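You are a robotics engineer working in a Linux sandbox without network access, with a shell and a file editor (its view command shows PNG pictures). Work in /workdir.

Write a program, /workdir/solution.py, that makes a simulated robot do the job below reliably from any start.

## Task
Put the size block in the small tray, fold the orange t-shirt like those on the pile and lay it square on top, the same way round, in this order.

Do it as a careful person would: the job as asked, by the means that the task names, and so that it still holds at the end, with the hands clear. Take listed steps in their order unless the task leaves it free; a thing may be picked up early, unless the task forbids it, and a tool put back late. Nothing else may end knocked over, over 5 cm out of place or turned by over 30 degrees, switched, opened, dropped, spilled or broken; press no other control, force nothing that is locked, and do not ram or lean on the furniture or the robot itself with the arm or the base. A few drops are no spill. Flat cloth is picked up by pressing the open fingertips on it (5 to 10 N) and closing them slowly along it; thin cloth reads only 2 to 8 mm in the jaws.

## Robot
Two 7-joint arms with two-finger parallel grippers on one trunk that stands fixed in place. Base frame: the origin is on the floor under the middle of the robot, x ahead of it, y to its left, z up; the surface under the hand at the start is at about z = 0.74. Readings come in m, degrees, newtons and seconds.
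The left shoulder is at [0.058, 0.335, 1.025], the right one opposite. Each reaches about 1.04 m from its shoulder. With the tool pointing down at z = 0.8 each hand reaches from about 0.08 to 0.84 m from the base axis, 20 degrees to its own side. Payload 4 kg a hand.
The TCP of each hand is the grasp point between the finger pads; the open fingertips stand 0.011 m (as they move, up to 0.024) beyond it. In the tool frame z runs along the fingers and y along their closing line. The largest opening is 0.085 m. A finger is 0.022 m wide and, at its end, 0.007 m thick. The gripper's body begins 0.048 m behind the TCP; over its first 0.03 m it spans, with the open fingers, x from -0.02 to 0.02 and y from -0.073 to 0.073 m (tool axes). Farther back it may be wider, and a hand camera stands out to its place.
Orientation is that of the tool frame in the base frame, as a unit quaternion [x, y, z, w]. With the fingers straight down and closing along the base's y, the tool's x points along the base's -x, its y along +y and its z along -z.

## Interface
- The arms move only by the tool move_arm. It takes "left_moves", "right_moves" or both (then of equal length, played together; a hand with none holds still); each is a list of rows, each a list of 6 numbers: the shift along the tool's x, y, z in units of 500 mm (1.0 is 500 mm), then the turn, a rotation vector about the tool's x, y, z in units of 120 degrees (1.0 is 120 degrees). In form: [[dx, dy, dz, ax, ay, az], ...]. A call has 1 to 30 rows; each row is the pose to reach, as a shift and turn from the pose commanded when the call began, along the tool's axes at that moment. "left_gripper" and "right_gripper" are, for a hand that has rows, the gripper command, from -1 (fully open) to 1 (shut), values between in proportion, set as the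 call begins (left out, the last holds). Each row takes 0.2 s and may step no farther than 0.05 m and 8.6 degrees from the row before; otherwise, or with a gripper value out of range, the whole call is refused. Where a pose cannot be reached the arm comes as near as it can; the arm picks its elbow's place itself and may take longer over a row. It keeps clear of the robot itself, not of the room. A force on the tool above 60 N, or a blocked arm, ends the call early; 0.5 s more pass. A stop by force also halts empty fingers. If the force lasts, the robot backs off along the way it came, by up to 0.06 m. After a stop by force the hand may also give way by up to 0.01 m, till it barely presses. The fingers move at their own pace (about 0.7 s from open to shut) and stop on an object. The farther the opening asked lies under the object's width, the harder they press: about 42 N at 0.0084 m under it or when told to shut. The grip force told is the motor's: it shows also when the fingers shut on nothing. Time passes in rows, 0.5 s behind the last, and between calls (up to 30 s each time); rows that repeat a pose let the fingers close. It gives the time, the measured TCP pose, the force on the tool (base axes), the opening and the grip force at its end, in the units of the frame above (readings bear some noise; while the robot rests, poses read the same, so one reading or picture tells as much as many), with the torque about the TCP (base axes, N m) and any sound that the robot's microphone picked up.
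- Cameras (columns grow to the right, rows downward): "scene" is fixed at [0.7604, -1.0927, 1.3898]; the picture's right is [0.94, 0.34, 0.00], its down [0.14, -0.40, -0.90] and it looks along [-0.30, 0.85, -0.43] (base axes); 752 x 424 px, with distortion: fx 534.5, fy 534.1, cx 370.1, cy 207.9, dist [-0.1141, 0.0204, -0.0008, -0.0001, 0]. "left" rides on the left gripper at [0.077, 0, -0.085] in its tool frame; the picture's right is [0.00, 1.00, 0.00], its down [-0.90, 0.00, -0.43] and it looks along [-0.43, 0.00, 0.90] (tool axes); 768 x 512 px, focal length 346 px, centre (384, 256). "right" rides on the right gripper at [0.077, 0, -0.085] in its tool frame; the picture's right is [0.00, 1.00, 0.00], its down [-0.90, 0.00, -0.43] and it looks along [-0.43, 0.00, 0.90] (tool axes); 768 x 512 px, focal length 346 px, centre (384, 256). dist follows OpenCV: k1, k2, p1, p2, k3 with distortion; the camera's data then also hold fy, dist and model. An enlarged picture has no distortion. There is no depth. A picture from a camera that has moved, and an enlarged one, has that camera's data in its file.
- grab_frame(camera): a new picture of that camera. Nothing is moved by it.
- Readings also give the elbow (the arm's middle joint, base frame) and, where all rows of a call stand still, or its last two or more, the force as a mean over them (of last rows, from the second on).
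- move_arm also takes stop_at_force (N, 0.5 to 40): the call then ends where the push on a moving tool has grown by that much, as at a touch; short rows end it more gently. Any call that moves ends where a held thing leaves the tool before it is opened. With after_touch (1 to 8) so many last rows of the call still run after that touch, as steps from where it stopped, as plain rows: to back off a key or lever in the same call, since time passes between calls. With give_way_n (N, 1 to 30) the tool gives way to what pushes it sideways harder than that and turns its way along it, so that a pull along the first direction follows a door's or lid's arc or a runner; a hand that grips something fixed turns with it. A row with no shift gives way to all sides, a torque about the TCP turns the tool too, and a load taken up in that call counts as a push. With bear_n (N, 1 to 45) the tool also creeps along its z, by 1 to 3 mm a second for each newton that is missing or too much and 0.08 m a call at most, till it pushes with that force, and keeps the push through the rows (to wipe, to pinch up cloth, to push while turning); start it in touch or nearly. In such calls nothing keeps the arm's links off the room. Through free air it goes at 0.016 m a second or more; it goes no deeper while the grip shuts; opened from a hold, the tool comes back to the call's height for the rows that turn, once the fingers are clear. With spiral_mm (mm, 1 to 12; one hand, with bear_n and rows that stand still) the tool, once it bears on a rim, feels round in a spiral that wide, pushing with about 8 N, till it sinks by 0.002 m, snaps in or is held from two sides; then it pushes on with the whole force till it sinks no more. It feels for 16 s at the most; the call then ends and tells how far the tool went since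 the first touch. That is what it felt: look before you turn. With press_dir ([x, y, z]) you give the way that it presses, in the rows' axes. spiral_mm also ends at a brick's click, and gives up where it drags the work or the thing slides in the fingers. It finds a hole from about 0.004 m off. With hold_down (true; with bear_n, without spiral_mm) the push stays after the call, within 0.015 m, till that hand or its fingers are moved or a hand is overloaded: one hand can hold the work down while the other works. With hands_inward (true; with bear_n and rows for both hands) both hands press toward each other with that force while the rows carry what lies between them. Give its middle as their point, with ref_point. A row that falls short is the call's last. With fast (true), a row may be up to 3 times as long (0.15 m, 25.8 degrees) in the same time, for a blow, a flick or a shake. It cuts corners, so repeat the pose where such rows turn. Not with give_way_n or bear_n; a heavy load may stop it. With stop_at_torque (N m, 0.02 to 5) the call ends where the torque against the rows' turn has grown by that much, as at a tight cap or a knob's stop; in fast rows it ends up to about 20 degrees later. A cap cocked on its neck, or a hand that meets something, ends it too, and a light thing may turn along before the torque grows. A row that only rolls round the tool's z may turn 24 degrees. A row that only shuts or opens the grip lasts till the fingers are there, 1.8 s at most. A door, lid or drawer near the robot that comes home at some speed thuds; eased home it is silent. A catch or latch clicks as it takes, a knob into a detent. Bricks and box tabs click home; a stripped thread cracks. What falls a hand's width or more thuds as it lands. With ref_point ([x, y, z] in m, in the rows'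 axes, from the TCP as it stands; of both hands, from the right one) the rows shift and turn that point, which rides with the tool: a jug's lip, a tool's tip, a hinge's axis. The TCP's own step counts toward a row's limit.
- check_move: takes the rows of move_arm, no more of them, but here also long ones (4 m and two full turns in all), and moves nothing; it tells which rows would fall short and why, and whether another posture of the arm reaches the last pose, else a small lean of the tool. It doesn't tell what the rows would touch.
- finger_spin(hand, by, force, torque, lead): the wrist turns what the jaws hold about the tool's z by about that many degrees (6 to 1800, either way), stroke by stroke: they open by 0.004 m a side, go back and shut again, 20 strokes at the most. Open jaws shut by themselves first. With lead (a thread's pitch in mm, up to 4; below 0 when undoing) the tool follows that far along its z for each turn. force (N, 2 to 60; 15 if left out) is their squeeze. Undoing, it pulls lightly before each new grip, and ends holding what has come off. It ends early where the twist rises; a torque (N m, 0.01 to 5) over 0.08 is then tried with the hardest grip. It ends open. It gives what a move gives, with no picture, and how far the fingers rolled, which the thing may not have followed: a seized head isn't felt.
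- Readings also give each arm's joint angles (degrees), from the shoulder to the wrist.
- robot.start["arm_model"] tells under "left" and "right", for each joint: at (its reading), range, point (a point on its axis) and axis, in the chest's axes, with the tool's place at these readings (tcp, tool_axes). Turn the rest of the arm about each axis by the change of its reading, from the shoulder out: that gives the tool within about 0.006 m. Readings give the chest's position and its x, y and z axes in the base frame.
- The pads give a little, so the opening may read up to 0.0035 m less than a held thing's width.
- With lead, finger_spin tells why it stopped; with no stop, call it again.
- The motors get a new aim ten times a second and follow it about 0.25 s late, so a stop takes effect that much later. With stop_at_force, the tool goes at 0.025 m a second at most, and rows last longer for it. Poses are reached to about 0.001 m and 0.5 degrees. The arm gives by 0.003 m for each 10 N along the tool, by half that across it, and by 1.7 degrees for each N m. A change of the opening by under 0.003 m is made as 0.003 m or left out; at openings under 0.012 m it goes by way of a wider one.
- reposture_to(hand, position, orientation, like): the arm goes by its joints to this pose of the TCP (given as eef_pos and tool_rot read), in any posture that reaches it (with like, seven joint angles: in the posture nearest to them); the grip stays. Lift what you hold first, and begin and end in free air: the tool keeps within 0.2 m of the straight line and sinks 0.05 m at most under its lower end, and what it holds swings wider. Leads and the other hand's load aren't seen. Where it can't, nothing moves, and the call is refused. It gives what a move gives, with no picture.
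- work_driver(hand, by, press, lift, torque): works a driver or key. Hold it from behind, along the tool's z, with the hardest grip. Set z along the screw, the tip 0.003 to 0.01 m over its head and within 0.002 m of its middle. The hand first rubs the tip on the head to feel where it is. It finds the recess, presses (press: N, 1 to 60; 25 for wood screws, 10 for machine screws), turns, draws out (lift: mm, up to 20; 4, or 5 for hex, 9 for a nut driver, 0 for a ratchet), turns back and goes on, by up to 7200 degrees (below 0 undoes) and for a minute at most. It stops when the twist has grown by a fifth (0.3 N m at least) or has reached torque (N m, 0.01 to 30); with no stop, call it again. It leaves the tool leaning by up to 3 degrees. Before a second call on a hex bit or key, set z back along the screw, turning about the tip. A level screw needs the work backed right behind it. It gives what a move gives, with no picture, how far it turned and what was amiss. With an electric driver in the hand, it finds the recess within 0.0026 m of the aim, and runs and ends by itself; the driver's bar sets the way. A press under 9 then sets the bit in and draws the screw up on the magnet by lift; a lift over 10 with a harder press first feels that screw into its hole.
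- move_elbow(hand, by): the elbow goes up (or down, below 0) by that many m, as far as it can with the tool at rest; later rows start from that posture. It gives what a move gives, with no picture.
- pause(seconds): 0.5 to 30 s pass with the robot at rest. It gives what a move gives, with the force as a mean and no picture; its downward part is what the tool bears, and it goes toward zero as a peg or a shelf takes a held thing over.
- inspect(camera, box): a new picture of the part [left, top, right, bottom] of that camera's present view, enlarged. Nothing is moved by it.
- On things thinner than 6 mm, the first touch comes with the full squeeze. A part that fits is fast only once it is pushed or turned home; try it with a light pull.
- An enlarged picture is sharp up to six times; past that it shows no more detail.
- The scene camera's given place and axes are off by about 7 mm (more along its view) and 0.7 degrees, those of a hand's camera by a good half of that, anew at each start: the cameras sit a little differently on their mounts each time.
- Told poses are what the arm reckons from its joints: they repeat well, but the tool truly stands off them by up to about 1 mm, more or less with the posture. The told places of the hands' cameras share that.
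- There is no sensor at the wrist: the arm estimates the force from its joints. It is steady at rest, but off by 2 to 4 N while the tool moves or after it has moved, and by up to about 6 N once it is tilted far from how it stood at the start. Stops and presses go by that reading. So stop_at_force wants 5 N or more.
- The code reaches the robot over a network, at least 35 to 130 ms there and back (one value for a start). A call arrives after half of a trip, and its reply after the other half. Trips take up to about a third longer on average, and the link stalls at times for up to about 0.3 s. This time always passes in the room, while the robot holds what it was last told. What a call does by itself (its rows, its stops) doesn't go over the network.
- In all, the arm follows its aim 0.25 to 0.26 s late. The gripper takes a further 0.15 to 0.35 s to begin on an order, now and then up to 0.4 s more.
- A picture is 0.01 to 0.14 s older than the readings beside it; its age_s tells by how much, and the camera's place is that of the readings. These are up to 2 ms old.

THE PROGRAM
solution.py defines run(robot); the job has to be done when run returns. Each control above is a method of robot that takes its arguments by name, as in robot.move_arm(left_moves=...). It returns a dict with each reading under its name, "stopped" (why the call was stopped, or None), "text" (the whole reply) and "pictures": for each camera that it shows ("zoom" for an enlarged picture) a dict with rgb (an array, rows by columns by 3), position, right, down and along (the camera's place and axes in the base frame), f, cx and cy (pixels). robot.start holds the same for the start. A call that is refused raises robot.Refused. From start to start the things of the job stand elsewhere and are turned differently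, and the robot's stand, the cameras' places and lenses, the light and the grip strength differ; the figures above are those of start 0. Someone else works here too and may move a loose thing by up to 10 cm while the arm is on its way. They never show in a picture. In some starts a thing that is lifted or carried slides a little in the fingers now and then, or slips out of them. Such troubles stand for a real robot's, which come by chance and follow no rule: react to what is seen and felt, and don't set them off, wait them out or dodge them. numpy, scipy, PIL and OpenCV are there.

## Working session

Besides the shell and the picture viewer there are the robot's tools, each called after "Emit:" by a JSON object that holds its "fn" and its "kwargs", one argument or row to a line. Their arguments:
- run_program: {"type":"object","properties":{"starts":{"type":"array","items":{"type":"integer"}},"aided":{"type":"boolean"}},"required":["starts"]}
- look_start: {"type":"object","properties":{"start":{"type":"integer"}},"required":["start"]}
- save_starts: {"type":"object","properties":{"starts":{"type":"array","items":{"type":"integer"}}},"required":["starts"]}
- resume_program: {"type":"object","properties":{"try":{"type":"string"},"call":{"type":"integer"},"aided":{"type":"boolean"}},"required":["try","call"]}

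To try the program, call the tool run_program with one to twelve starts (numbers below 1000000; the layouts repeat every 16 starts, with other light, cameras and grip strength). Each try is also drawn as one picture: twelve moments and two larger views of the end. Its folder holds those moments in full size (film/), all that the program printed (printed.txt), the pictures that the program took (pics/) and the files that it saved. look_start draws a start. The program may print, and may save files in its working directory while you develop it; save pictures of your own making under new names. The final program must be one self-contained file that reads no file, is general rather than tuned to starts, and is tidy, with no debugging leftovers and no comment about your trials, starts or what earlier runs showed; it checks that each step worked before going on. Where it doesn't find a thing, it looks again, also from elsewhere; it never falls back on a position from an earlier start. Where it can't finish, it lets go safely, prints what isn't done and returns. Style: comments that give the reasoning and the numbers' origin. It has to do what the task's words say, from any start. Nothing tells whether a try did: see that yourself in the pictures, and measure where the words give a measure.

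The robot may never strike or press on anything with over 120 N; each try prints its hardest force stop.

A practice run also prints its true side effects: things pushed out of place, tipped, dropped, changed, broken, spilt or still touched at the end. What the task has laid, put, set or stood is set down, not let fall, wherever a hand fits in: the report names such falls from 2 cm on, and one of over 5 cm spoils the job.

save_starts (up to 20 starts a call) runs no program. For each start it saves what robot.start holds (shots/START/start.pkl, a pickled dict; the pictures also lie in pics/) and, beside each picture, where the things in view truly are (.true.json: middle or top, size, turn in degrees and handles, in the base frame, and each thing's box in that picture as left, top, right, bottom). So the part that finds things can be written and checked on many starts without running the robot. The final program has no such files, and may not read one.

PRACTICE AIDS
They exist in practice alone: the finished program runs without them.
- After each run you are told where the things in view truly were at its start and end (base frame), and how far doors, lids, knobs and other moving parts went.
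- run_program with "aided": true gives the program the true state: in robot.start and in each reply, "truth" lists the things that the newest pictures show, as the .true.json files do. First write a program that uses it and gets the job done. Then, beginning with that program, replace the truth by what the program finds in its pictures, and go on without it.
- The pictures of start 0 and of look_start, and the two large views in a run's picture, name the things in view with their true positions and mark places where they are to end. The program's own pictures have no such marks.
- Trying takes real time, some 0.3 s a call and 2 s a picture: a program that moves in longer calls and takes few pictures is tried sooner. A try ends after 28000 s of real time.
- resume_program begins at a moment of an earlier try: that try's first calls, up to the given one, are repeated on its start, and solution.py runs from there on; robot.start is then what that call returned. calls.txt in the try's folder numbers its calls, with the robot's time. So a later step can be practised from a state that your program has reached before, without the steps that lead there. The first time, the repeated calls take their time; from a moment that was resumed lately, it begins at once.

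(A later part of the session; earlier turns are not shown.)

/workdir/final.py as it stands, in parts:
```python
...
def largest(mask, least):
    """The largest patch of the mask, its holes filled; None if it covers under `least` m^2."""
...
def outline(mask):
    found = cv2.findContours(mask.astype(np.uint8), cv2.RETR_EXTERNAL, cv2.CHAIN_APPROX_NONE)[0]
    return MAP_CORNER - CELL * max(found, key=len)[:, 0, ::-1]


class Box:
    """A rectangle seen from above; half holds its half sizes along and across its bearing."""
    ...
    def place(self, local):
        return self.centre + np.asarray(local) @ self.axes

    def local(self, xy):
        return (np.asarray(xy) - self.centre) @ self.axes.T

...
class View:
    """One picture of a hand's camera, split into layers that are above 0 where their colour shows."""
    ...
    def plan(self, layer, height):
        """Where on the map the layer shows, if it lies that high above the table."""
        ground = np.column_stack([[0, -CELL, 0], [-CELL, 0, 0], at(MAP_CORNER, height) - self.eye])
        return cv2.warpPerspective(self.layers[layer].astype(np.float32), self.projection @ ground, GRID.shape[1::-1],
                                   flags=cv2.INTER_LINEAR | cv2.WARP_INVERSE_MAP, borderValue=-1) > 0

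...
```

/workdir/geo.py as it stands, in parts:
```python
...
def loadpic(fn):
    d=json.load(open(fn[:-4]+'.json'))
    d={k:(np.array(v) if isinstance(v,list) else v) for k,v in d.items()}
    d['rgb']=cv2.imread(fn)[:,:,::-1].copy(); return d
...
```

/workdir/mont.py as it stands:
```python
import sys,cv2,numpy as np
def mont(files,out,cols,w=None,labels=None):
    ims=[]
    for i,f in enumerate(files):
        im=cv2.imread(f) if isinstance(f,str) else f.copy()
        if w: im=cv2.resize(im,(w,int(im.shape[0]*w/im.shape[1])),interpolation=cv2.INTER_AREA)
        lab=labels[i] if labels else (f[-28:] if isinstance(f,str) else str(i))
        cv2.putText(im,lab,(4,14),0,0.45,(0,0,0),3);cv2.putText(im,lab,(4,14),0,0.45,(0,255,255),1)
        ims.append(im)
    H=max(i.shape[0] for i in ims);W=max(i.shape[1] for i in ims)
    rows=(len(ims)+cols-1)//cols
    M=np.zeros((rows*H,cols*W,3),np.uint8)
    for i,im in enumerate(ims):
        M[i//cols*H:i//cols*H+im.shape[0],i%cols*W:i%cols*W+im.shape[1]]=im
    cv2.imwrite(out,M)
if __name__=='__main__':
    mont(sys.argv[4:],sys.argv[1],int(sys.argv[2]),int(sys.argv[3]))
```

Emit:
{"fn": "run_program", "kwargs": {
  "starts": [144,145,146,147,148,149,150,151,152,153,154,155]
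}}

```text
start 144: the program ran to its end; ended at 1127 s after 579 calls; force stops 0; side effects: none; picture: runs/032_start144/film.png
truly, at the start (base frame, m): size block middle [0.549, -0.363, 0.811], turned -60.0 degrees; tee dish top [0.448, 0.259, 0.744], turned -38.0 degrees; orange t-shirt middle [0.632, -0.028, 0.773], its own corners (two of the hem, then the upper outer ends) [[0.619, -0.078, 0.775], [0.604, -0.059, 0.741], [0.629, 0.012, 0.741], [0.687, -0.135, 0.751]], the middle of its top edge [0.695, -0.018, 0.742], 17% lying open; small tray middle [0.448, 0.259, 0.748], turned -38.0 degrees; folded orange t-shirt middle [0.571, -0.35, 0.792], turned -68.0 degrees; folded orange t-shirt middle [0.578, -0.356, 0.771], turned -67.0 degrees; folded orange t-shirt middle [0.581, -0.347, 0.75], turned -70.0 degrees
truly, at the end (base frame, m): size block middle [0.463, 0.266, 0.753], turned -40.0 degrees; tee dish top [0.461, 0.268, 0.744], turned -38.0 degrees; orange t-shirt middle [0.567, -0.349, 0.814], its own corners (two of the hem, then the upper outer ends) [[0.64, -0.285, 0.812], [0.655, -0.353, 0.816], [0.631, -0.398, 0.811], [0.617, -0.314, 0.808]], the middle of its top edge [0.68, -0.295, 0.8], 30% lying open; folded orange t-shirt middle [0.571, -0.35, 0.792], turned -68.0 degrees; folded orange t-shirt middle [0.578, -0.356, 0.771], turned -67.0 degrees; folded orange t-shirt middle [0.581, -0.347, 0.75], turned -70.0 degrees
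Trying again: the tray could not be slid.
Trying again: the tray could not be slid.
Trying again: the tray could not be slid.
Stopped: the shirt does not lie square on the pile.
Not done: the shirt is not folded neatly onto the pile.

start 145: the program ran to its end; ended at 2669 s after 1307 calls; force stops 0; side effects: none; picture: runs/032_start145/film.png
truly, at the start (base frame, m): size block middle [0.523, -0.317, 0.811], turned -107.0 degrees; tee dish top [0.512, 0.411, 0.744], turned 18.0 degrees; orange t-shirt middle [0.617, 0.048, 0.773], its own corners (two of the hem, then the upper outer ends) [[0.606, -0.002, 0.775], [0.59, 0.017, 0.741], [0.611, 0.088, 0.741], [0.677, -0.056, 0.751]], the middle of its top edge [0.679, 0.062, 0.742], 17% lying open; small tray middle [0.512, 0.411, 0.748], turned 18.0 degrees; folded orange t-shirt middle [0.547, -0.325, 0.792], turned -115.0 degrees; folded orange t-shirt middle [0.546, -0.33, 0.771], turned -114.0 degrees; folded orange t-shirt middle [0.554, -0.325, 0.75], turned -117.0 degrees
truly, at the end (base frame, m): size block middle [0.51, 0.405, 0.753], turned -61.0 degrees; tee dish top [0.512, 0.406, 0.744], turned 18.0 degrees; orange t-shirt middle [0.54, -0.328, 0.814], its own corners (two of the hem, then the upper outer ends) [[0.648, -0.312, 0.808], [0.613, -0.396, 0.817], [0.532, -0.406, 0.818], [0.597, -0.372, 0.82]], the middle of its top edge [0.636, -0.402, 0.804], 28% lying open; folded orange t-shirt middle [0.547, -0.324, 0.792], turned -115.0 degrees; folded orange t-shirt middle [0.546, -0.33, 0.771], turned -114.0 degrees; folded orange t-shirt middle [0.554, -0.325, 0.75], turned -117.0 degrees
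Trying again: the shirt does not lie square on the pile.
Trying again: the shirt does not lie square on the pile.
Trying again: the shirt does not lie square on the pile.
Trying again: the load slipped out of the fingers.
Stopped: the shirt does not lie square on the pile.
Not done: the shirt is not folded neatly onto the pile.

start 146: the program ran to its end; ended at 653 s after 325 calls; force stops 0; side effects: none; picture: runs/032_start146/film.png
truly, at the start (base frame, m): size block middle [0.434, -0.326, 0.811], turned -96.0 degrees; tee dish top [0.333, 0.297, 0.744], turned 6.0 degrees; orange t-shirt middle [0.477, 0.123, 0.773], its own corners (two of the hem, then the upper outer ends) [[0.442, 0.085, 0.775], [0.438, 0.109, 0.741], [0.493, 0.16, 0.741], [0.476, 0.003, 0.751]], the middle of its top edge [0.537, 0.103, 0.742], 18% lying open; small tray middle [0.333, 0.297, 0.748], turned 6.0 degrees; folded orange t-shirt middle [0.46, -0.329, 0.792], turned -104.0 degrees; folded orange t-shirt middle [0.46, -0.344, 0.771], turned -103.0 degrees; folded orange t-shirt middle [0.467, -0.337, 0.75], turned -105.0 degrees
truly, at the end (base frame, m): size block middle [0.335, 0.297, 0.753], turned -85.0 degrees; tee dish top [0.335, 0.297, 0.744], turned 5.0 degrees; orange t-shirt middle [0.452, -0.331, 0.814], its own corners (two of the hem, then the upper outer ends) [[0.552, -0.299, 0.811], [0.512, -0.369, 0.81], [0.476, -0.389, 0.815], [0.517, -0.292, 0.818]], the middle of its top edge [0.572, -0.372, 0.804], 29% lying open; folded orange t-shirt middle [0.46, -0.329, 0.792], turned -104.0 degrees; folded orange t-shirt middle [0.46, -0.344, 0.771], turned -103.0 degrees; folded orange t-shirt middle [0.467, -0.337, 0.75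], turned -105.0 degrees

start 147: the program ran to its end; ended at 2012 s after 1102 calls; force stops 0; side effects: none; picture: runs/032_start147/film.png
truly, at the start (base frame, m): size block middle [0.498, -0.567, 0.811], turned -58.0 degrees; tee dish top [0.442, 0.114, 0.744], turned -14.0 degrees; orange t-shirt middle [0.489, -0.071, 0.773], its own corners (two of the hem, then the upper outer ends) [[0.465, -0.117, 0.775], [0.454, -0.095, 0.741], [0.494, -0.031, 0.741], [0.52, -0.187, 0.751]], the middle of its top edge [0.552, -0.074, 0.742], 17% lying open; small tray middle [0.442, 0.114, 0.748], turned -14.0 degrees; folded orange t-shirt middle [0.52, -0.554, 0.792], turned -66.0 degrees; folded orange t-shirt middle [0.526, -0.559, 0.771], turned -65.0 degrees; folded orange t-shirt middle [0.529, -0.551, 0.75], turned -67.0 degrees
truly, at the end (base frame, m): size block middle [0.443, 0.112, 0.753], turned 77.0 degrees; tee dish top [0.441, 0.114, 0.744], turned -14.0 degrees; orange t-shirt middle [0.471, -0.118, 0.748], its own corners (two of the hem, then the upper outer ends) [[0.713, -0.097, 0.76], [0.719, -0.193, 0.757], [0.404, -0.159, 0.781], [0.361, -0.091, 0.749]], the middle of its top edge [0.265, -0.117, 0.744], 49% lying open; small tray middle [0.441, 0.114, 0.748], turned -14.0 degrees
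Trying again: a move was cut short (stopped in row 17 (right hand): the held thing left the tool; the commanded pose is now the measured one).
Trying again: the hands did not get to the cloth.
Trying again: the hands did not get to the cloth.
Trying again: the hands did not get to the cloth.
Stopped: the hands did not get to the cloth.
Not done: the shirt is not folded neatly onto the pile.

start 148: the program ran to its end; ended at 674 s after 353 calls; force stops 0; side effects: none; picture: runs/032_start148/film.png
truly, at the start (base frame, m): size block middle [0.534, -0.341, 0.811], turned -69.0 degrees; tee dish top [0.57, 0.349, 0.744], turned 17.0 degrees; orange t-shirt middle [0.488, 0.038, 0.773], its own corners (two of the hem, then the upper outer ends) [[0.464, -0.008, 0.775], [0.453, 0.015, 0.741], [0.493, 0.078, 0.741], [0.518, -0.079, 0.751]], the middle of its top edge [0.551, 0.034, 0.742], 17% lying open; folded orange t-shirt middle [0.558, -0.332, 0.792], turned -77.0 degrees; small tray middle [0.57, 0.349, 0.748], turned 17.0 degrees; folded orange t-shirt middle [0.564, -0.332, 0.771], turned -76.0 degrees; folded orange t-shirt middle [0.569, -0.325, 0.75], turned -79.0 degrees
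truly, at the end (base frame, m): size block middle [0.569, 0.336, 0.753], turned -70.0 degrees; tee dish top [0.571, 0.339, 0.744], turned 16.0 degrees; orange t-shirt middle [0.548, -0.335, 0.814], its own corners (two of the hem, then the upper outer ends) [[0.628, -0.286, 0.81], [0.633, -0.362, 0.816], [0.578, -0.391, 0.811], [0.606, -0.332, 0.812]], the middle of its top edge [0.672, -0.321, 0.804], 28% lying open; folded orange t-shirt middle [0.558, -0.332, 0.792], turned -77.0 degrees; folded orange t-shirt middle [0.564, -0.332, 0.771], turned -76.0 degrees; folded orange t-shirt middle [0.569, -0.325, 0.75], turned -79.0 degrees

start 149: the program ran to its end; ended at 1858 s after 935 calls; force stops 0; side effects: none; picture: runs/032_start149/film.png
truly, at the start (base frame, m): size block middle [0.57, -0.514, 0.811], turned -88.0 degrees; tee dish top [0.678, 0.17, 0.744], turned -1.0 degrees; orange t-shirt middle [0.669, -0.149, 0.773], its own corners (two of the hem, then the upper outer ends) [[0.631, -0.183, 0.775], [0.629, -0.158, 0.741], [0.688, -0.113, 0.741], [0.656, -0.268, 0.751]], the middle of its top edge [0.727, -0.175, 0.742], 17% lying open; folded orange t-shirt middle [0.596, -0.514, 0.792], turned -96.0 degrees; folded orange t-shirt middle [0.597, -0.525, 0.771], turned -95.0 degrees; folded orange t-shirt middle [0.603, -0.522, 0.75], turned -98.0 degrees; small tray middle [0.678, 0.17, 0.748], turned -1.0 degrees
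truly, at the end (base frame, m): size block middle [0.678, 0.167, 0.753], turned -6.0 degrees; tee dish top [0.678, 0.168, 0.744], turned -1.0 degrees; orange t-shirt middle [0.589, -0.512, 0.814], its own corners (two of the hem, then the upper outer ends) [[0.691, -0.474, 0.815], [0.667, -0.542, 0.813], [0.627, -0.525, 0.809], [0.646, -0.517, 0.808]], the middle of its top edge [0.711, -0.529, 0.804], 29% lying open; folded orange t-shirt middle [0.596, -0.514, 0.792], turned -96.0 degrees; folded orange t-shirt middle [0.597, -0.525, 0.771], turned -95.0 degrees; folded orange t-shirt middle [0.603, -0.522, 0.75], turned -98.0 degrees
Trying again: the shirt does not lie square on the pile.
Trying again: the shirt does not lie square on the pile.

start 150: the program ran to its end; ended at 523 s after 279 calls; force stops 0; side effects: none; picture: runs/032_start150/film.png
truly, at the start (base frame, m): size block middle [0.57, -0.316, 0.811], turned -66.0 degrees; tee dish top [0.506, 0.349, 0.744], turned 20.0 degrees; orange t-shirt middle [0.481, -0.01, 0.773], its own corners (two of the hem, then the upper outer ends) [[0.447, -0.049, 0.775], [0.442, -0.025, 0.741], [0.495, 0.028, 0.741], [0.483, -0.13, 0.751]], the middle of its top edge [0.541, -0.028, 0.742], 18% lying open; folded orange t-shirt middle [0.594, -0.306, 0.792], turned -74.0 degrees; folded orange t-shirt middle [0.6, -0.307, 0.771], turned -73.0 degrees; folded orange t-shirt middle [0.604, -0.299, 0.75], turned -76.0 degrees; small tray middle [0.506, 0.349, 0.748], turned 20.0 degrees
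truly, at the end (base frame, m): size block middle [0.504, 0.352, 0.753], turned -70.0 degrees; tee dish top [0.505, 0.35, 0.744], turned 20.0 degrees; orange t-shirt middle [0.584, -0.31, 0.815], its own corners (two of the hem, then the upper outer ends) [[0.629, -0.222, 0.809], [0.662, -0.321, 0.81], [0.649, -0.332, 0.811], [0.615, -0.263, 0.816]], the middle of its top edge [0.701, -0.281, 0.809], 29% lying open; folded orange t-shirt middle [0.594, -0.306, 0.792], turned -74.0 degrees; folded orange t-shirt middle [0.6, -0.307, 0.771], turned -73.0 degrees; folded orange t-shirt middle [0.604, -0.299, 0.75], turned -76.0 degrees

start 151: the program ran to its end; ended at 541 s after 285 calls; force stops 0; side effects: none; picture: runs/032_start151/film.png
truly, at the start (base frame, m): size block middle [0.661, -0.444, 0.811], turned -85.0 degrees; tee dish top [0.5, 0.166, 0.744], turned 16.0 degrees; orange t-shirt middle [0.592, -0.001, 0.773], its own corners (two of the hem, then the upper outer ends) [[0.567, -0.046, 0.775], [0.557, -0.023, 0.741], [0.598, 0.039, 0.741], [0.62, -0.118, 0.751]], the middle of its top edge [0.655, -0.005, 0.742], 18% lying open; small tray middle [0.5, 0.166, 0.748], turned 16.0 degrees; folded orange t-shirt middle [0.686, -0.442, 0.792], turned -93.0 degrees; folded orange t-shirt middle [0.688, -0.45, 0.771], turned -92.0 degrees; folded orange t-shirt middle [0.694, -0.447, 0.75], turned -94.0 degrees
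truly, at the end (base frame, m): size block middle [0.5, 0.171, 0.753], turned -74.0 degrees; tee dish top [0.502, 0.17, 0.744], turned 15.0 degrees; orange t-shirt middle [0.684, -0.447, 0.813], its own corners (two of the hem, then the upper outer ends) [[0.75, -0.403, 0.82], [0.763, -0.49, 0.815], [0.715, -0.482, 0.812], [0.759, -0.454, 0.807]], the middle of its top edge [0.806, -0.461, 0.802], 31% lying open; folded orange t-shirt middle [0.687, -0.443, 0.792], turned -93.0 degrees; folded orange t-shirt middle [0.689, -0.451, 0.771], turned -92.0 degrees; folded orange t-shirt middle [0.694, -0.447, 0.75], turned -94.0 degrees

start 152: the program ran to its end; ended at 647 s after 325 calls; force stops 0; side effects: none; picture: runs/032_start152/film.png
truly, at the start (base frame, m): size block middle [0.461, -0.421, 0.811], turned -98.0 degrees; tee dish top [0.396, 0.263, 0.744], turned 2.0 degrees; orange t-shirt middle [0.496, -0.068, 0.773], its own corners (two of the hem, then the upper outer ends) [[0.457, -0.102, 0.775], [0.455, -0.077, 0.741], [0.515, -0.032, 0.741], [0.481, -0.187, 0.751]], the middle of its top edge [0.553, -0.094, 0.742], 17% lying open; small tray middle [0.396, 0.263, 0.748], turned 2.0 degrees; folded orange t-shirt middle [0.486, -0.425, 0.792], turned -105.0 degrees; folded orange t-shirt middle [0.487, -0.438, 0.771], turned -104.0 degrees; folded orange t-shirt middle [0.494, -0.432, 0.75], turned -107.0 degrees
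truly, at the end (base frame, m): size block middle [0.392, 0.26, 0.753], turned 2.0 degrees; tee dish top [0.396, 0.26, 0.744], turned 1.0 degrees; orange t-shirt middle [0.478, -0.427, 0.814], its own corners (two of the hem, then the upper outer ends) [[0.569, -0.396, 0.81], [0.535, -0.485, 0.81], [0.506, -0.48, 0.819], [0.524, -0.458, 0.817]], the middle of its top edge [0.596, -0.466, 0.806], 29% lying open; folded orange t-shirt middle [0.486, -0.425, 0.792], turned -105.0 degrees; folded orange t-shirt middle [0.487, -0.438, 0.771], turned -104.0 degrees; folded orange t-shirt middle [0.494, -0.432, 0.75], turned -107.0 degrees

start 153: the program ran to its end; ended at 632 s after 331 calls; force stops 0; side effects: none; picture: runs/032_start153/film.png
truly, at the start (base frame, m): size block middle [0.515, -0.54, 0.811], turned -72.0 degrees; tee dish top [0.365, 0.067, 0.744], turned 23.0 degrees; orange t-shirt middle [0.426, -0.18, 0.773], its own corners (two of the hem, then the upper outer ends) [[0.41, -0.229, 0.775], [0.396, -0.208, 0.741], [0.425, -0.139, 0.741], [0.474, -0.29, 0.751]], the middle of its top edge [0.489, -0.173, 0.742], 17% lying open; folded orange t-shirt middle [0.54, -0.532, 0.792], turned -80.0 degrees; folded orange t-shirt middle [0.547, -0.533, 0.771], turned -79.0 degrees; small tray middle [0.365, 0.067, 0.748], turned 23.0 degrees; folded orange t-shirt middle [0.551, -0.526, 0.75], turned -81.0 degrees
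truly, at the end (base frame, m): size block middle [0.364, 0.081, 0.753], turned -67.0 degrees; tee dish top [0.365, 0.079, 0.744], turned 23.0 degrees; orange t-shirt middle [0.531, -0.534, 0.814], its own corners (two of the hem, then the upper outer ends) [[0.615, -0.489, 0.809], [0.639, -0.584, 0.807], [0.552, -0.572, 0.807], [0.572, -0.459, 0.812]], the middle of its top edge [0.647, -0.537, 0.804], 27% lying open; folded orange t-shirt middle [0.54, -0.532, 0.792], turned -80.0 degrees; folded orange t-shirt middle [0.547, -0.533, 0.771], turned -79.0 degrees; folded orange t-shirt middle [0.551, -0.526, 0.75], turned -81.0 degrees

start 154: the program ran to its end; ended at 626 s after 332 calls; force stops 0; side effects: none; picture: runs/032_start154/film.png
truly, at the start (base frame, m): size block middle [0.568, -0.42, 0.811], turned -97.0 degrees; tee dish top [0.475, 0.221, 0.744], turned 27.0 degrees; orange t-shirt middle [0.501, -0.061, 0.773], its own corners (two of the hem, then the upper outer ends) [[0.473, -0.104, 0.775], [0.465, -0.081, 0.741], [0.509, -0.021, 0.741], [0.521, -0.179, 0.751]], the middle of its top edge [0.564, -0.069, 0.742], 18% lying open; small tray middle [0.475, 0.221, 0.748], turned 27.0 degrees; folded orange t-shirt middle [0.593, -0.424, 0.792], turned -105.0 degrees; folded orange t-shirt middle [0.594, -0.438, 0.771], turned -103.0 degrees; folded orange t-shirt middle [0.601, -0.431, 0.75], turned -106.0 degrees
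truly, at the end (base frame, m): size block middle [0.476, 0.219, 0.753], turned -62.0 degrees; tee dish top [0.476, 0.22, 0.744], turned 27.0 degrees; orange t-shirt middle [0.586, -0.424, 0.814], its own corners (two of the hem, then the upper outer ends) [[0.683, -0.381, 0.815], [0.677, -0.498, 0.811], [0.571, -0.479, 0.811], [0.651, -0.453, 0.807]], the middle of its top edge [0.699, -0.474, 0.804], 29% lying open; folded orange t-shirt middle [0.593, -0.424, 0.792], turned -105.0 degrees; folded orange t-shirt middle [0.594, -0.438, 0.771], turned -103.0 degrees; folded orange t-shirt middle [0.601, -0.431, 0.75], turned -106.0 degrees

start 155: the program ran to its end; ended at 510 s after 290 calls; force stops 0; side effects: none; picture: runs/032_start155/film.png
truly, at the start (base frame, m): size block middle [0.563, -0.338, 0.811], turned -88.0 degrees; tee dish top [0.601, 0.315, 0.744], turned 30.0 degrees; orange t-shirt middle [0.538, -0.094, 0.773], its own corners (two of the hem, then the upper outer ends) [[0.515, -0.14, 0.775], [0.503, -0.118, 0.741], [0.542, -0.054, 0.741], [0.57, -0.21, 0.751]], the middle of its top edge [0.601, -0.096, 0.742], 18% lying open; folded orange t-shirt middle [0.589, -0.338, 0.792], turned -96.0 degrees; folded orange t-shirt middle [0.591, -0.348, 0.771], turned -95.0 degrees; folded orange t-shirt middle [0.597, -0.345, 0.75], turned -97.0 degrees; small tray middle [0.601, 0.315, 0.748], turned 30.0 degrees
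truly, at the end (base frame, m): size block middle [0.597, 0.315, 0.753], turned -60.0 degrees; tee dish top [0.598, 0.314, 0.744], turned 30.0 degrees; orange t-shirt middle [0.58, -0.319, 0.814], its own corners (two of the hem, then the upper outer ends) [[0.658, -0.289, 0.81], [0.657, -0.374, 0.811], [0.605, -0.375, 0.813], [0.627, -0.321, 0.807]], the middle of its top edge [0.706, -0.324, 0.802], 28% lying open; folded orange t-shirt middle [0.586, -0.322, 0.792], turned -93.0 degrees; folded orange t-shirt middle [0.587, -0.327, 0.771], turned -92.0 degrees; folded orange t-shirt middle [0.593, -0.323, 0.75], turned -95.0 degrees
```

```bash
cd /workdir; for s in 144 145 146 147 148 149 150 151 152 153 154 155; do ls -la --time-style=full-iso runs/032_start$s/film.png | awk '{print $7,$9}'; done; head -5 runs/032_start147/calls.txt | cut -c1-250; ls runs/032_start147 runs/032_start147/pics | head -20
```

```text
00:00:00.000000000 runs/032_start144/film.png
00:00:00.000000000 runs/032_start145/film.png
00:00:00.000000000 runs/032_start146/film.png
00:00:00.000000000 runs/032_start147/film.png
00:00:00.000000000 runs/032_start148/film.png
00:00:00.000000000 runs/032_start149/film.png
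00:00:00.000000000 runs/032_start150/film.png
00:00:00.000000000 runs/032_start151/film.png
00:00:00.000000000 runs/032_start152/film.png
00:00:00.000000000 runs/032_start153/film.png
00:00:00.000000000 runs/032_start154/film.png
00:00:00.000000000 runs/032_start155/film.png
1 3.2 s move_elbow
2 17.8 s reposture_to
3 19.2 s move_arm
4 29.5 s reposture_to
5 35.2 s reposture_to
runs/032_start147:
calls.txt
film
film.png
pics
printed.txt
solution.py

runs/032_start147/pics:
000_left.json
000_left.png
000_right.json
000_right.png
000_scene.json
000_scene.png
010_left.json
010_left.png
011_right.json
011_right.png
013_left.json
```

```bash
cd /workdir; cat ort.py; cat geo.py | head -30; cat > end32.py <<'E'
import glob,re,sys,json
import numpy as np, cv2
import final as S
from geo import loadpic
T={144:([0.571,-0.35],-68,[[0.64,-0.285,0.812],[0.655,-0.353,0.816],[0.631,-0.398,0.811],[0.617,-0.314,0.808]],[0.68,-0.295,0.8],[0.567,-0.349]),
145:([0.547,-0.324],-115,[[0.648,-0.312,0.808],[0.613,-0.396,0.817],[0.532,-0.406,0.818],[0.597,-0.372,0.82]],[0.636,-0.402,0.804],[0.54,-0.328]),
146:([0.46,-0.329],-104,[[0.552,-0.299,0.811],[0.512,-0.369,0.81],[0.476,-0.389,0.815],[0.517,-0.292,0.818]],[0.572,-0.372,0.804],[0.452,-0.331]),
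148:([0.558,-0.332],-77,[[0.628,-0.286,0.81],[0.633,-0.362,0.816],[0.578,-0.391,0.811],[0.606,-0.332,0.812]],[0.672,-0.321,0.804],[0.548,-0.335]),
149:([0.596,-0.514],-96,[[0.691,-0.474,0.815],[0.667,-0.542,0.813],[0.627,-0.525,0.809],[0.646,-0.517,0.808]],[0.711,-0.529,0.804],[0.589,-0.512]),
150:([0.594,-0.306],-74,[[0.629,-0.222,0.809],[0.662,-0.321,0.81],[0.649,-0.332,0.811],[0.615,-0.263,0.816]],[0.701,-0.281,0.809],[0.584,-0.31]),
151:([0.687,-0.443],-93,[[0.75,-0.403,0.82],[0.763,-0.49,0.815],[0.715,-0.482,0.812],[0.759,-0.454,0.807]],[0.806,-0.461,0.802],[0.684,-0.447]),
152:([0.486,-0.425],-105,[[0.569,-0.396,0.81],[0.535,-0.485,0.81],[0.506,-0.48,0.819],[0.524,-0.458,0.817]],[0.596,-0.466,0.806],[0.478,-0.427]),
153:([0.54,-0.532],-80,[[0.615,-0.489,0.809],[0.639,-0.584,0.807],[0.552,-0.572,0.807],[0.572,-0.459,0.812]],[0.647,-0.537,0.804],[0.531,-0.534]),
154:([0.593,-0.424],-105,[[0.683,-0.381,0.815],[0.677,-0.498,0.811],[0.571,-0.479,0.811],[0.651,-0.453,0.807]],[0.699,-0.474,0.804],[0.586,-0.424]),
155:([0.586,-0.322],-93,[[0.658,-0.289,0.81],[0.657,-0.374,0.811],[0.605,-0.375,0.813],[0.627,-0.321,0.807]],[0.706,-0.324,0.802],[0.58,-0.319])}
tiles=[]
for s,(c,a,cor,neck,mid) in T.items():
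    P=S.Box(c,a+90,[0.122,0.1075])
    fs=sorted(glob.glob(f'runs/032_start{s}/pics/*_right.png'),key=lambda f:int(f.split('/')[-1].split('_')[0]))
    # last view from right above the pile
    f=next(f for f in fs[::-1] if np.linalg.norm(np.array(loadpic(f)['position'][:2])-c+[0.05,0])<0.04)
    pic=loadpic(f); v=S.View(pic,0.085)
    n=400; u=(np.arange(n)-n/2)*0.0009
    loc=np.stack(np.meshgrid(-u,-u,indexing='ij'),-1); xy=P.place(loc)
    X=np.concatenate([xy,np.full((n,n,1),0.814)],-1)-v.eye; q=X@v.projection.T
    im=cv2.remap(np.asarray(pic['rgb'])[...,:3].copy(),(q[...,0]/q[...,2]).astype('f4'),(q[...,1]/q[...,2]).astype('f4'),cv2.INTER_CUBIC)
    m=S.largest(v.plan('orange',0.074)&v.plan('clear',0.074),0.01); o=P.local(S.outline(m))
    for mg,col in ((0,(0,255,0)),(0.015,(0,0,255))):
        h=(P.half+mg)/0.0009; cv2.rectangle(im,(int(n/2-h[1]),int(n/2-h[0])),(int(n/2+h[1]),int(n/2+h[0])),col,1)
    cv2.putText(im,str(s),(5,20),0,0.7,(255,255,255),2); tiles.append(im)
    print(s,f[-14:],'mid',(P.local(mid)*1000).round(),'neck',(P.local(neck[:2])*1000).round(),'hem',(P.local(np.array(cor)[:2,:2])*1000).round().tolist(),'outline past pile',((o.min(0)+P.half)*1000).round(),((o.max(0)-P.half)*1000).round())
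tiles.append(np.zeros_like(tiles[0]))
cv2.imwrite('v/a.png',np.vstack([np.hstack(tiles[i:i+4]) for i in (0,4,8)])[...,::-1])
E
timeout 300 python end32.py
```

```text
import sys,glob,cv2,numpy as np
from geo import loadpic,project
from mont import mont
def ort(f,x1=0.95,y1=0.35,w=0.8,h=0.7,k=2.0,z=0.004,marks=True):
    p=loadpic(f); n=500*k
    X,Y=np.meshgrid(x1-np.arange(int(h*n))/n,y1-np.arange(int(w*n))/n,indexing='ij')
    uv=project(p,np.dstack([X,Y,X*0+0.74+z]))[0].astype('f4')
    o=cv2.remap(p['rgb'],np.clip(uv,-9,2000),None,cv2.INTER_CUBIC)[:,:,::-1].copy()
    if marks:
      for x in np.arange(0,1.2,0.1):
        for y in np.arange(-0.9,0.9,0.1):
            cv2.drawMarker(o,(int(round((y1-y)*n)),int(round((x1-x)*n))),(255,255,255),cv2.MARKER_CROSS,7)
    return o
if __name__=='__main__':
    a=sys.argv; x1,y1,w,h,k=map(float,a[1].split(','))
    mont([ort(f,x1,y1,w,h,k) for f in a[3:]],'/workdir/v/a.png',int(a[2]),labels=[f[5:] for f in a[3:]])
import numpy as np, cv2, json, pickle
def loadpic(fn):
    d=json.load(open(fn[:-4]+'.json'))
    d={k:(np.array(v) if isinstance(v,list) else v) for k,v in d.items()}
    d['rgb']=cv2.imread(fn)[:,:,::-1].copy(); return d
def project(pic,P):
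    P=np.asarray(P,float); d=P-pic['position']
    z=d@pic['along']; x=d@pic['right']/z; y=d@pic['down']/z
    if 'dist' in pic and pic['dist'] is not None:
        k1,k2,p1,p2,k3=pic['dist']; r2=x*x+y*y; g=1+k1*r2+k2*r2*r2+k3*r2**3
        x,y=x*g+2*p1*x*y+p2*(r2+2*x*x), y*g+p1*(r2+2*y*y)+2*p2*x*y
    return np.stack([pic['cx']+pic['f']*x,pic['cy']+pic.get('fy',pic['f'])*y],-1),z
def ortho(pic,z=0.742,xr=(0.1,1.1),yr=(-0.9,0.7),res=0.002):
    xs=np.arange(xr[1],xr[0],-res); ys=np.arange(yr[1],yr[0],-res)
    X,Y=np.meshgrid(xs,ys,indexing='ij'); uv,d=project(pic,np.stack([X,Y,np.full_like(X,z)],-1))
    uv[d<0.02]=-10
    return cv2.remap(pic['rgb'],uv[...,0].astype('f4'),uv[...,1].astype('f4'),cv2.INTER_LINEAR)
144 /635_right.png mid [-3.  2.] neck [122.  10.] hem [[88.0, 34.0], [77.0, -34.0]] outline past pile [-6.  4.] [-1. 16.]
145 1379_right.png mid [-5. -7.] neck [114. -33.] hem [[86.0, 54.0], [90.0, -37.0]] outline past pile [ -1. -12.] [ 6. -3.]
146 /369_right.png mid [-7. -4.] neck [119. -15.] hem [[82.0, 51.0], [60.0, -26.0]] outline past pile [ -2. -10.] [ 3. -6.]
148 /399_right.png mid [-10.  -1.] neck [114. -15.] hem [[79.0, 29.0], [66.0, -46.0]] outline past pile [-2.  1.] [-4. -5.]
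149 1002_right.png mid [-7.  1.] neck [116.  -3.] hem [[90.0, 50.0], [74.0, -20.0]] outline past pile [-6. -9.] [ 0. 13.]
150 /320_right.png mid [-11.  -1.] neck [110.  -5.] hem [[57.0, 71.0], [61.0, -33.0]] outline past pile [-6. -9.] [7. 4.]
151 /328_right.png mid [-3. -4.] neck [120. -12.] hem [[61.0, 43.0], [78.0, -43.0]] outline past pile [ -3. -19.] [ 5. 14.]
152 /371_right.png mid [-7. -4.] neck [117. -11.] hem [[73.0, 49.0], [63.0, -45.0]] outline past pile [-10. -15.] [ 3. -2.]
153 /375_right.png mid [-9. -0.] neck [105. -24.] hem [[81.0, 29.0], [88.0, -68.0]] outline past pile [-1. -8.] [-3. -5.]
154 /377_right.png mid [-7. -2.] neck [115. -21.] hem [[76.0, 65.0], [100.0, -50.0]] outline past pile [-4. -6.] [0. 5.]
155 /333_right.png mid [-6.  3.] neck [120.   4.] hem [[70.0, 37.0], [74.0, -48.0]] outline past pile [-2.  4.] [13.  8.]
```

View /workdir/v/a.png

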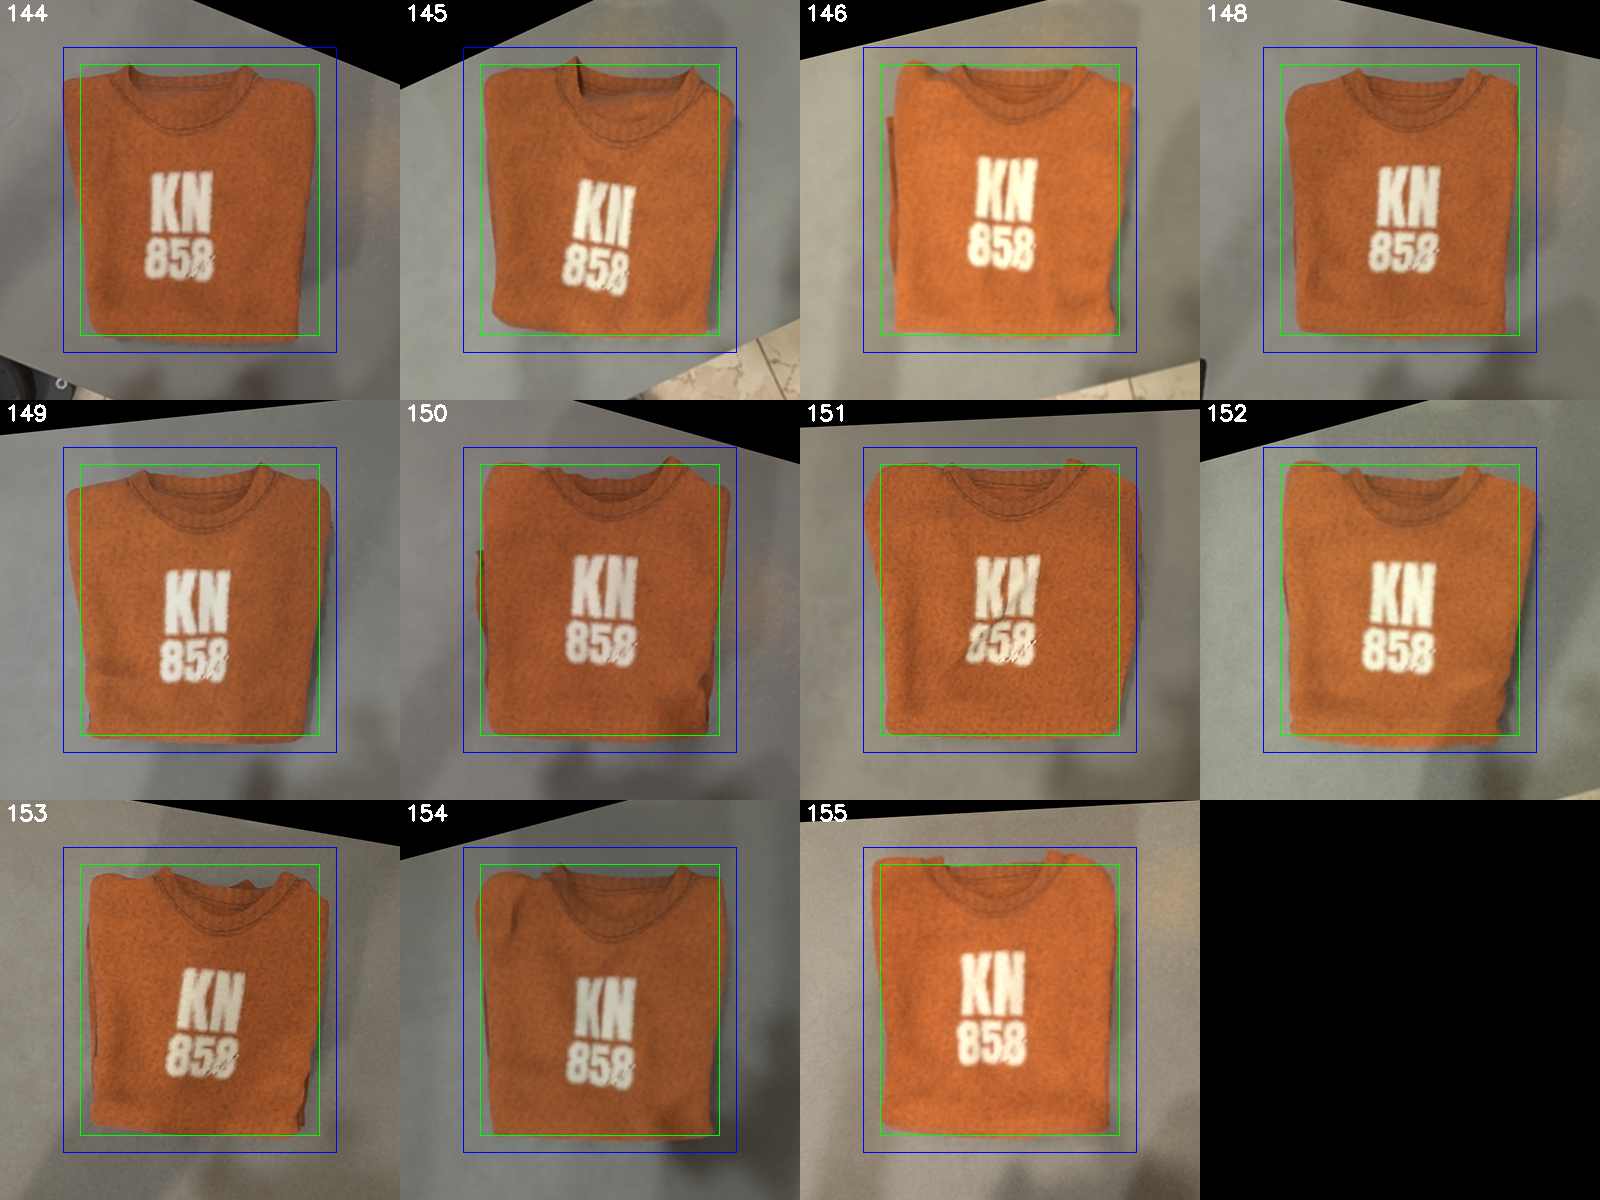

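```bash
cd /workdir; cat mont.py; python - <<'E'
import glob,json,numpy as np
for s in (147,144):
    L=open(f'runs/032_start{s}/calls.txt').read().split('\n')
    print(s,len(L))
    print(' | '.join(l.replace(' s ',' ').replace('move_arm','m').replace('grab_frame','G').replace('move_elbow','e') for l in (L[215:345] if s==147 else L[75:175])))
E
ls runs/032_start147/pics | grep png | sort -n | tr '\n' ' ' | cut -c1-1500; echo; ls runs/032_start144/pics | grep png | sort -n | tr '\n' ' ' | cut -c1-1500; cat runs/032_start147/pics/010_left.json
```

```text
import sys,cv2,numpy as np
def mont(files,out,cols,w=None,labels=None):
    ims=[]
    for i,f in enumerate(files):
        im=cv2.imread(f) if isinstance(f,str) else f.copy()
        if w: im=cv2.resize(im,(w,int(im.shape[0]*w/im.shape[1])),interpolation=cv2.INTER_AREA)
        lab=labels[i] if labels else (f[-28:] if isinstance(f,str) else str(i))
        cv2.putText(im,lab,(4,14),0,0.45,(0,0,0),3);cv2.putText(im,lab,(4,14),0,0.45,(0,255,255),1)
        ims.append(im)
    H=max(i.shape[0] for i in ims);W=max(i.shape[1] for i in ims)
    rows=(len(ims)+cols-1)//cols
    M=np.zeros((rows*H,cols*W,3),np.uint8)
    for i,im in enumerate(ims):
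        M[i//cols*H:i//cols*H+im.shape[0],i%cols*W:i%cols*W+im.shape[1]]=im
    cv2.imwrite(out,M)
if __name__=='__main__':
    mont(sys.argv[4:],sys.argv[1],int(sys.argv[2]),int(sys.argv[3]))
147 1094
216 401.8 G | 217 404.3 m | 218 408.2 m | 219 409.9 m | 220 411.5 m | 221 412.9 m | 222 415.2 m | 223 417.4 m | 224 418.6 m | 225 420.3 m | 226 421.4 m | 227 423.4 m | 228 423.5 G | 229 423.6 G | 230 424.6 m | 231 424.7 G | 232 424.8 G | 233 426.7 m | 234 428.4 m | 235 429.8 m | 236 431.4 m | 237 432.9 m | 238 435.1 m | 239 437.2 m | 240 438.1 m | 241 439.4 m | 242 440.1 m | 243 442.1 m | 244 442.2 G | 245 442.3 G | 246 443.4 m | 247 443.5 G | 248 443.6 G | 249 446.1 m | 250 446.2 G | 251 446.3 G | 252 448.1 e | 253 451.2 m | 254 452.4 m | 255 452.4 G | 256 452.6 G | 257 456.3 m | 258 457.8 m | 259 458.9 m | 260 461.3 m | 261 462.5 m | 262 463.6 m | 263 464.6 m | 264 466.6 e | 265 468.4 e | 266 470.8 m | 267 475.5 reposture_to | 268 478.7 m | 269 478.8 G | 270 478.9 G | 271 481.7 e | 272 483.1 e | 273 484.0 m | 274 484.1 G | 275 484.3 G | 276 485.4 m | 277 485.5 G | 278 485.6 G | 279 487.9 m | 280 488.1 G | 281 488.3 G | 282 491.2 m | 283 492.3 m | 284 493.8 m | 285 497.7 e | 286 500.8 m | 287 500.8 G | 288 501.1 G | 289 502.9 e | 290 507.4 reposture_to | 291 509.1 m | 292 509.2 G | 293 511.3 e | 294 513.3 m | 295 513.4 G | 296 513.5 G | 297 518.1 reposture_to | 298 519.1 m | 299 519.2 G | 300 519.3 G | 301 520.9 e | 302 523.5 m | 303 524.6 m | 304 524.9 G | 305 525.0 G | 306 529.1 m | 307 530.5 m | 308 531.7 m | 309 534.1 m | 310 535.3 m | 311 536.3 m | 312 537.1 m | 313 538.9 e | 314 540.7 e | 315 542.3 m | 316 546.3 reposture_to | 317 548.9 m | 318 548.9 G | 319 549.0 G | 320 551.9 e | 321 553.4 e | 322 555.2 m | 323 555.3 G | 324 555.4 G | 325 558.9 m | 326 560.9 e | 327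 562.4 m | 328 563.4 m | 329 565.0 m | 330 570.6 m | 331 576.3 m | 332 580.5 m | 333 582.2 e | 334 585.0 m | 335 585.1 G | 336 587.9 e | 337 590.2 m | 338 592.5 e | 339 593.5 m | 340 595.1 m | 341 600.7 m | 342 604.7 m | 343 607.5 m | 344 609.3 m | 345 613.2 m
144 580
76 120.8 G | 77 120.9 G | 78 123.1 m | 79 126.4 m | 80 126.5 G | 81 129.5 e | 82 131.6 m | 83 131.7 G | 84 131.9 G | 85 133.2 m | 86 133.3 G | 87 133.5 G | 88 136.1 m | 89 137.3 m | 90 137.4 G | 91 137.6 G | 92 140.5 m | 93 142.1 m | 94 143.4 m | 95 144.4 m | 96 145.2 m | 97 147.1 e | 98 150.3 m | 99 152.8 m | 100 152.9 G | 101 153.0 G | 102 156.7 m | 103 157.9 m | 104 158.0 G | 105 158.2 G | 106 163.2 m | 107 164.8 m | 108 165.6 m | 109 166.6 m | 110 168.8 e | 111 169.6 m | 112 171.9 e | 113 175.2 m | 114 178.9 m | 115 179.1 G | 116 179.2 G | 117 184.8 reposture_to | 118 187.8 m | 119 189.0 m | 120 189.1 G | 121 189.3 G | 122 194.4 m | 123 195.9 m | 124 197.3 m | 125 198.3 m | 126 199.1 m | 127 201.0 e | 128 203.5 e | 129 206.7 m | 130 210.4 m | 131 210.5 G | 132 210.7 G | 133 216.3 reposture_to | 134 219.8 m | 135 221.0 m | 136 221.1 G | 137 221.3 G | 138 226.4 m | 139 227.9 m | 140 229.3 m | 141 230.3 m | 142 231.1 m | 143 233.0 e | 144 235.5 e | 145 237.9 m | 146 241.6 m | 147 241.7 G | 148 241.8 G | 149 247.4 reposture_to | 150 249.5 m | 151 249.6 G | 152 251.9 e | 153 254.2 m | 154 254.3 G | 155 254.5 G | 156 255.7 m | 157 255.8 G | 158 255.9 G | 159 259.1 m | 160 260.3 m | 161 260.4 G | 162 260.6 G | 163 265.6 m | 164 267.0 m | 165 267.9 m | 166 268.9 m | 167 269.7 m | 168 271.6 e | 169 273.4 e | 170 276.0 m | 171 278.9 m | 172 279.1 G | 173 279.2 G | 174 284.8 reposture_to | 175 288.4 m
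000_left.png 000_right.png 000_scene.png 010_left.png 011_right.png 013_left.png 014_right.png 016_left.png 017_right.png 021_left.png 022_right.png 030_right.png 042_left.png 043_right.png 048_left.png 049_right.png 054_right.png 064_right.png 078_left.png 079_right.png 082_left.png 083_right.png 087_right.png 094_left.png 095_right.png 099_left.png 100_right.png 103_left.png 104_right.png 106_left.png 107_right.png 111_left.png 112_right.png 117_left.png 118_right.png 123_left.png 124_right.png 127_right.png 132_left.png 133_right.png 137_left.png 138_right.png 142_left.png 143_left.png 158_left.png 159_right.png 164_left.png 165_right.png 177_right.png 195_left.png 196_right.png 214_left.png 215_right.png 233_left.png 234_right.png 246_left.png 247_right.png 251_left.png 252_right.png 265_left.png 266_right.png 268_left.png 269_right.png 281_left.png 282_right.png 284_left.png 285_right.png 288_left.png 289_right.png 293_left.png 294_left.png 308_left.png 309_right.png 313_left.png 314_right.png 316_left.png 317_right.png 319_left.png 320_right.png 327_left.png 328_right.png 332_right.png 335_left.png 336_right.png 339_left.png 340_right.png 345_left.png 346_left.png 359_left.png 360_right.png 365_left.png 366_right.png 378_right.png 396_left.png 397_right.png 411_right.png 429_left.png 430_right.png 442_right.png 459_left.png 460_right.png 476_left.png 477_right.png 493_left.png 494_right.png 504_left.png 505_right.png 521_left.png 522_right.png 534_left.png 535_right.png

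000_left.png 000_right.png 000_scene.png 008_left.png 009_right.png 011_left.png 012_right.png 015_left.png 016_right.png 018_left.png 019_right.png 023_right.png 033_right.png 045_left.png 047_right.png 051_left.png 052_right.png 055_right.png 063_left.png 064_right.png 066_left.png 067_right.png 071_left.png 072_right.png 076_left.png 077_right.png 080_left.png 081_right.png 087_left.png 088_right.png 093_left.png 094_right.png 098_right.png 101_left.png 102_right.png 105_left.png 106_right.png 109_left.png 110_left.png 121_left.png 122_right.png 125_left.png 126_left.png 138_left.png 139_right.png 144_left.png 145_left.png 157_left.png 158_right.png 163_left.png 164_left.png 175_left.png 176_right.png 180_right.png 183_left.png 184_right.png 186_left.png 187_right.png 190_left.png 191_left.png 203_left.png 204_right.png 208_left.png 209_left.png 221_left.png 222_right.png 226_left.png 227_left.png 238_left.png 239_right.png 244_left.png 245_left.png 256_left.png 257_right.png 260_right.png 263_left.png 265_right.png 267_left.png 268_right.png 271_left.png 272_left.png 283_left.png 284_right.png 288_left.png 289_left.png 300_left.png 301_right.png 306_left.png 307_left.png 317_left.png 318_right.png 323_left.png 324_left.png 337_left.png 338_right.png 341_right.png 344_left.png 345_right.png 347_left.png 348_right.png 358_right.png 375_left.png 376_right.png 393_left.png 394_right.png 412_left.png 413_right.png 427_left.png 428_right.png 444_left.png 445_right.png 459_left.
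{"position": [0.4512, 0.1703, 1.3584], "right": [0.0053, -1.0, 0.0018], "down": [-0.9907, -0.005, 0.1359], "along": [-0.1359, -0.0025, -0.9907], "f": 346.3, "cx": 384.0, "cy": 256.0, "age_s": 0.047}
```

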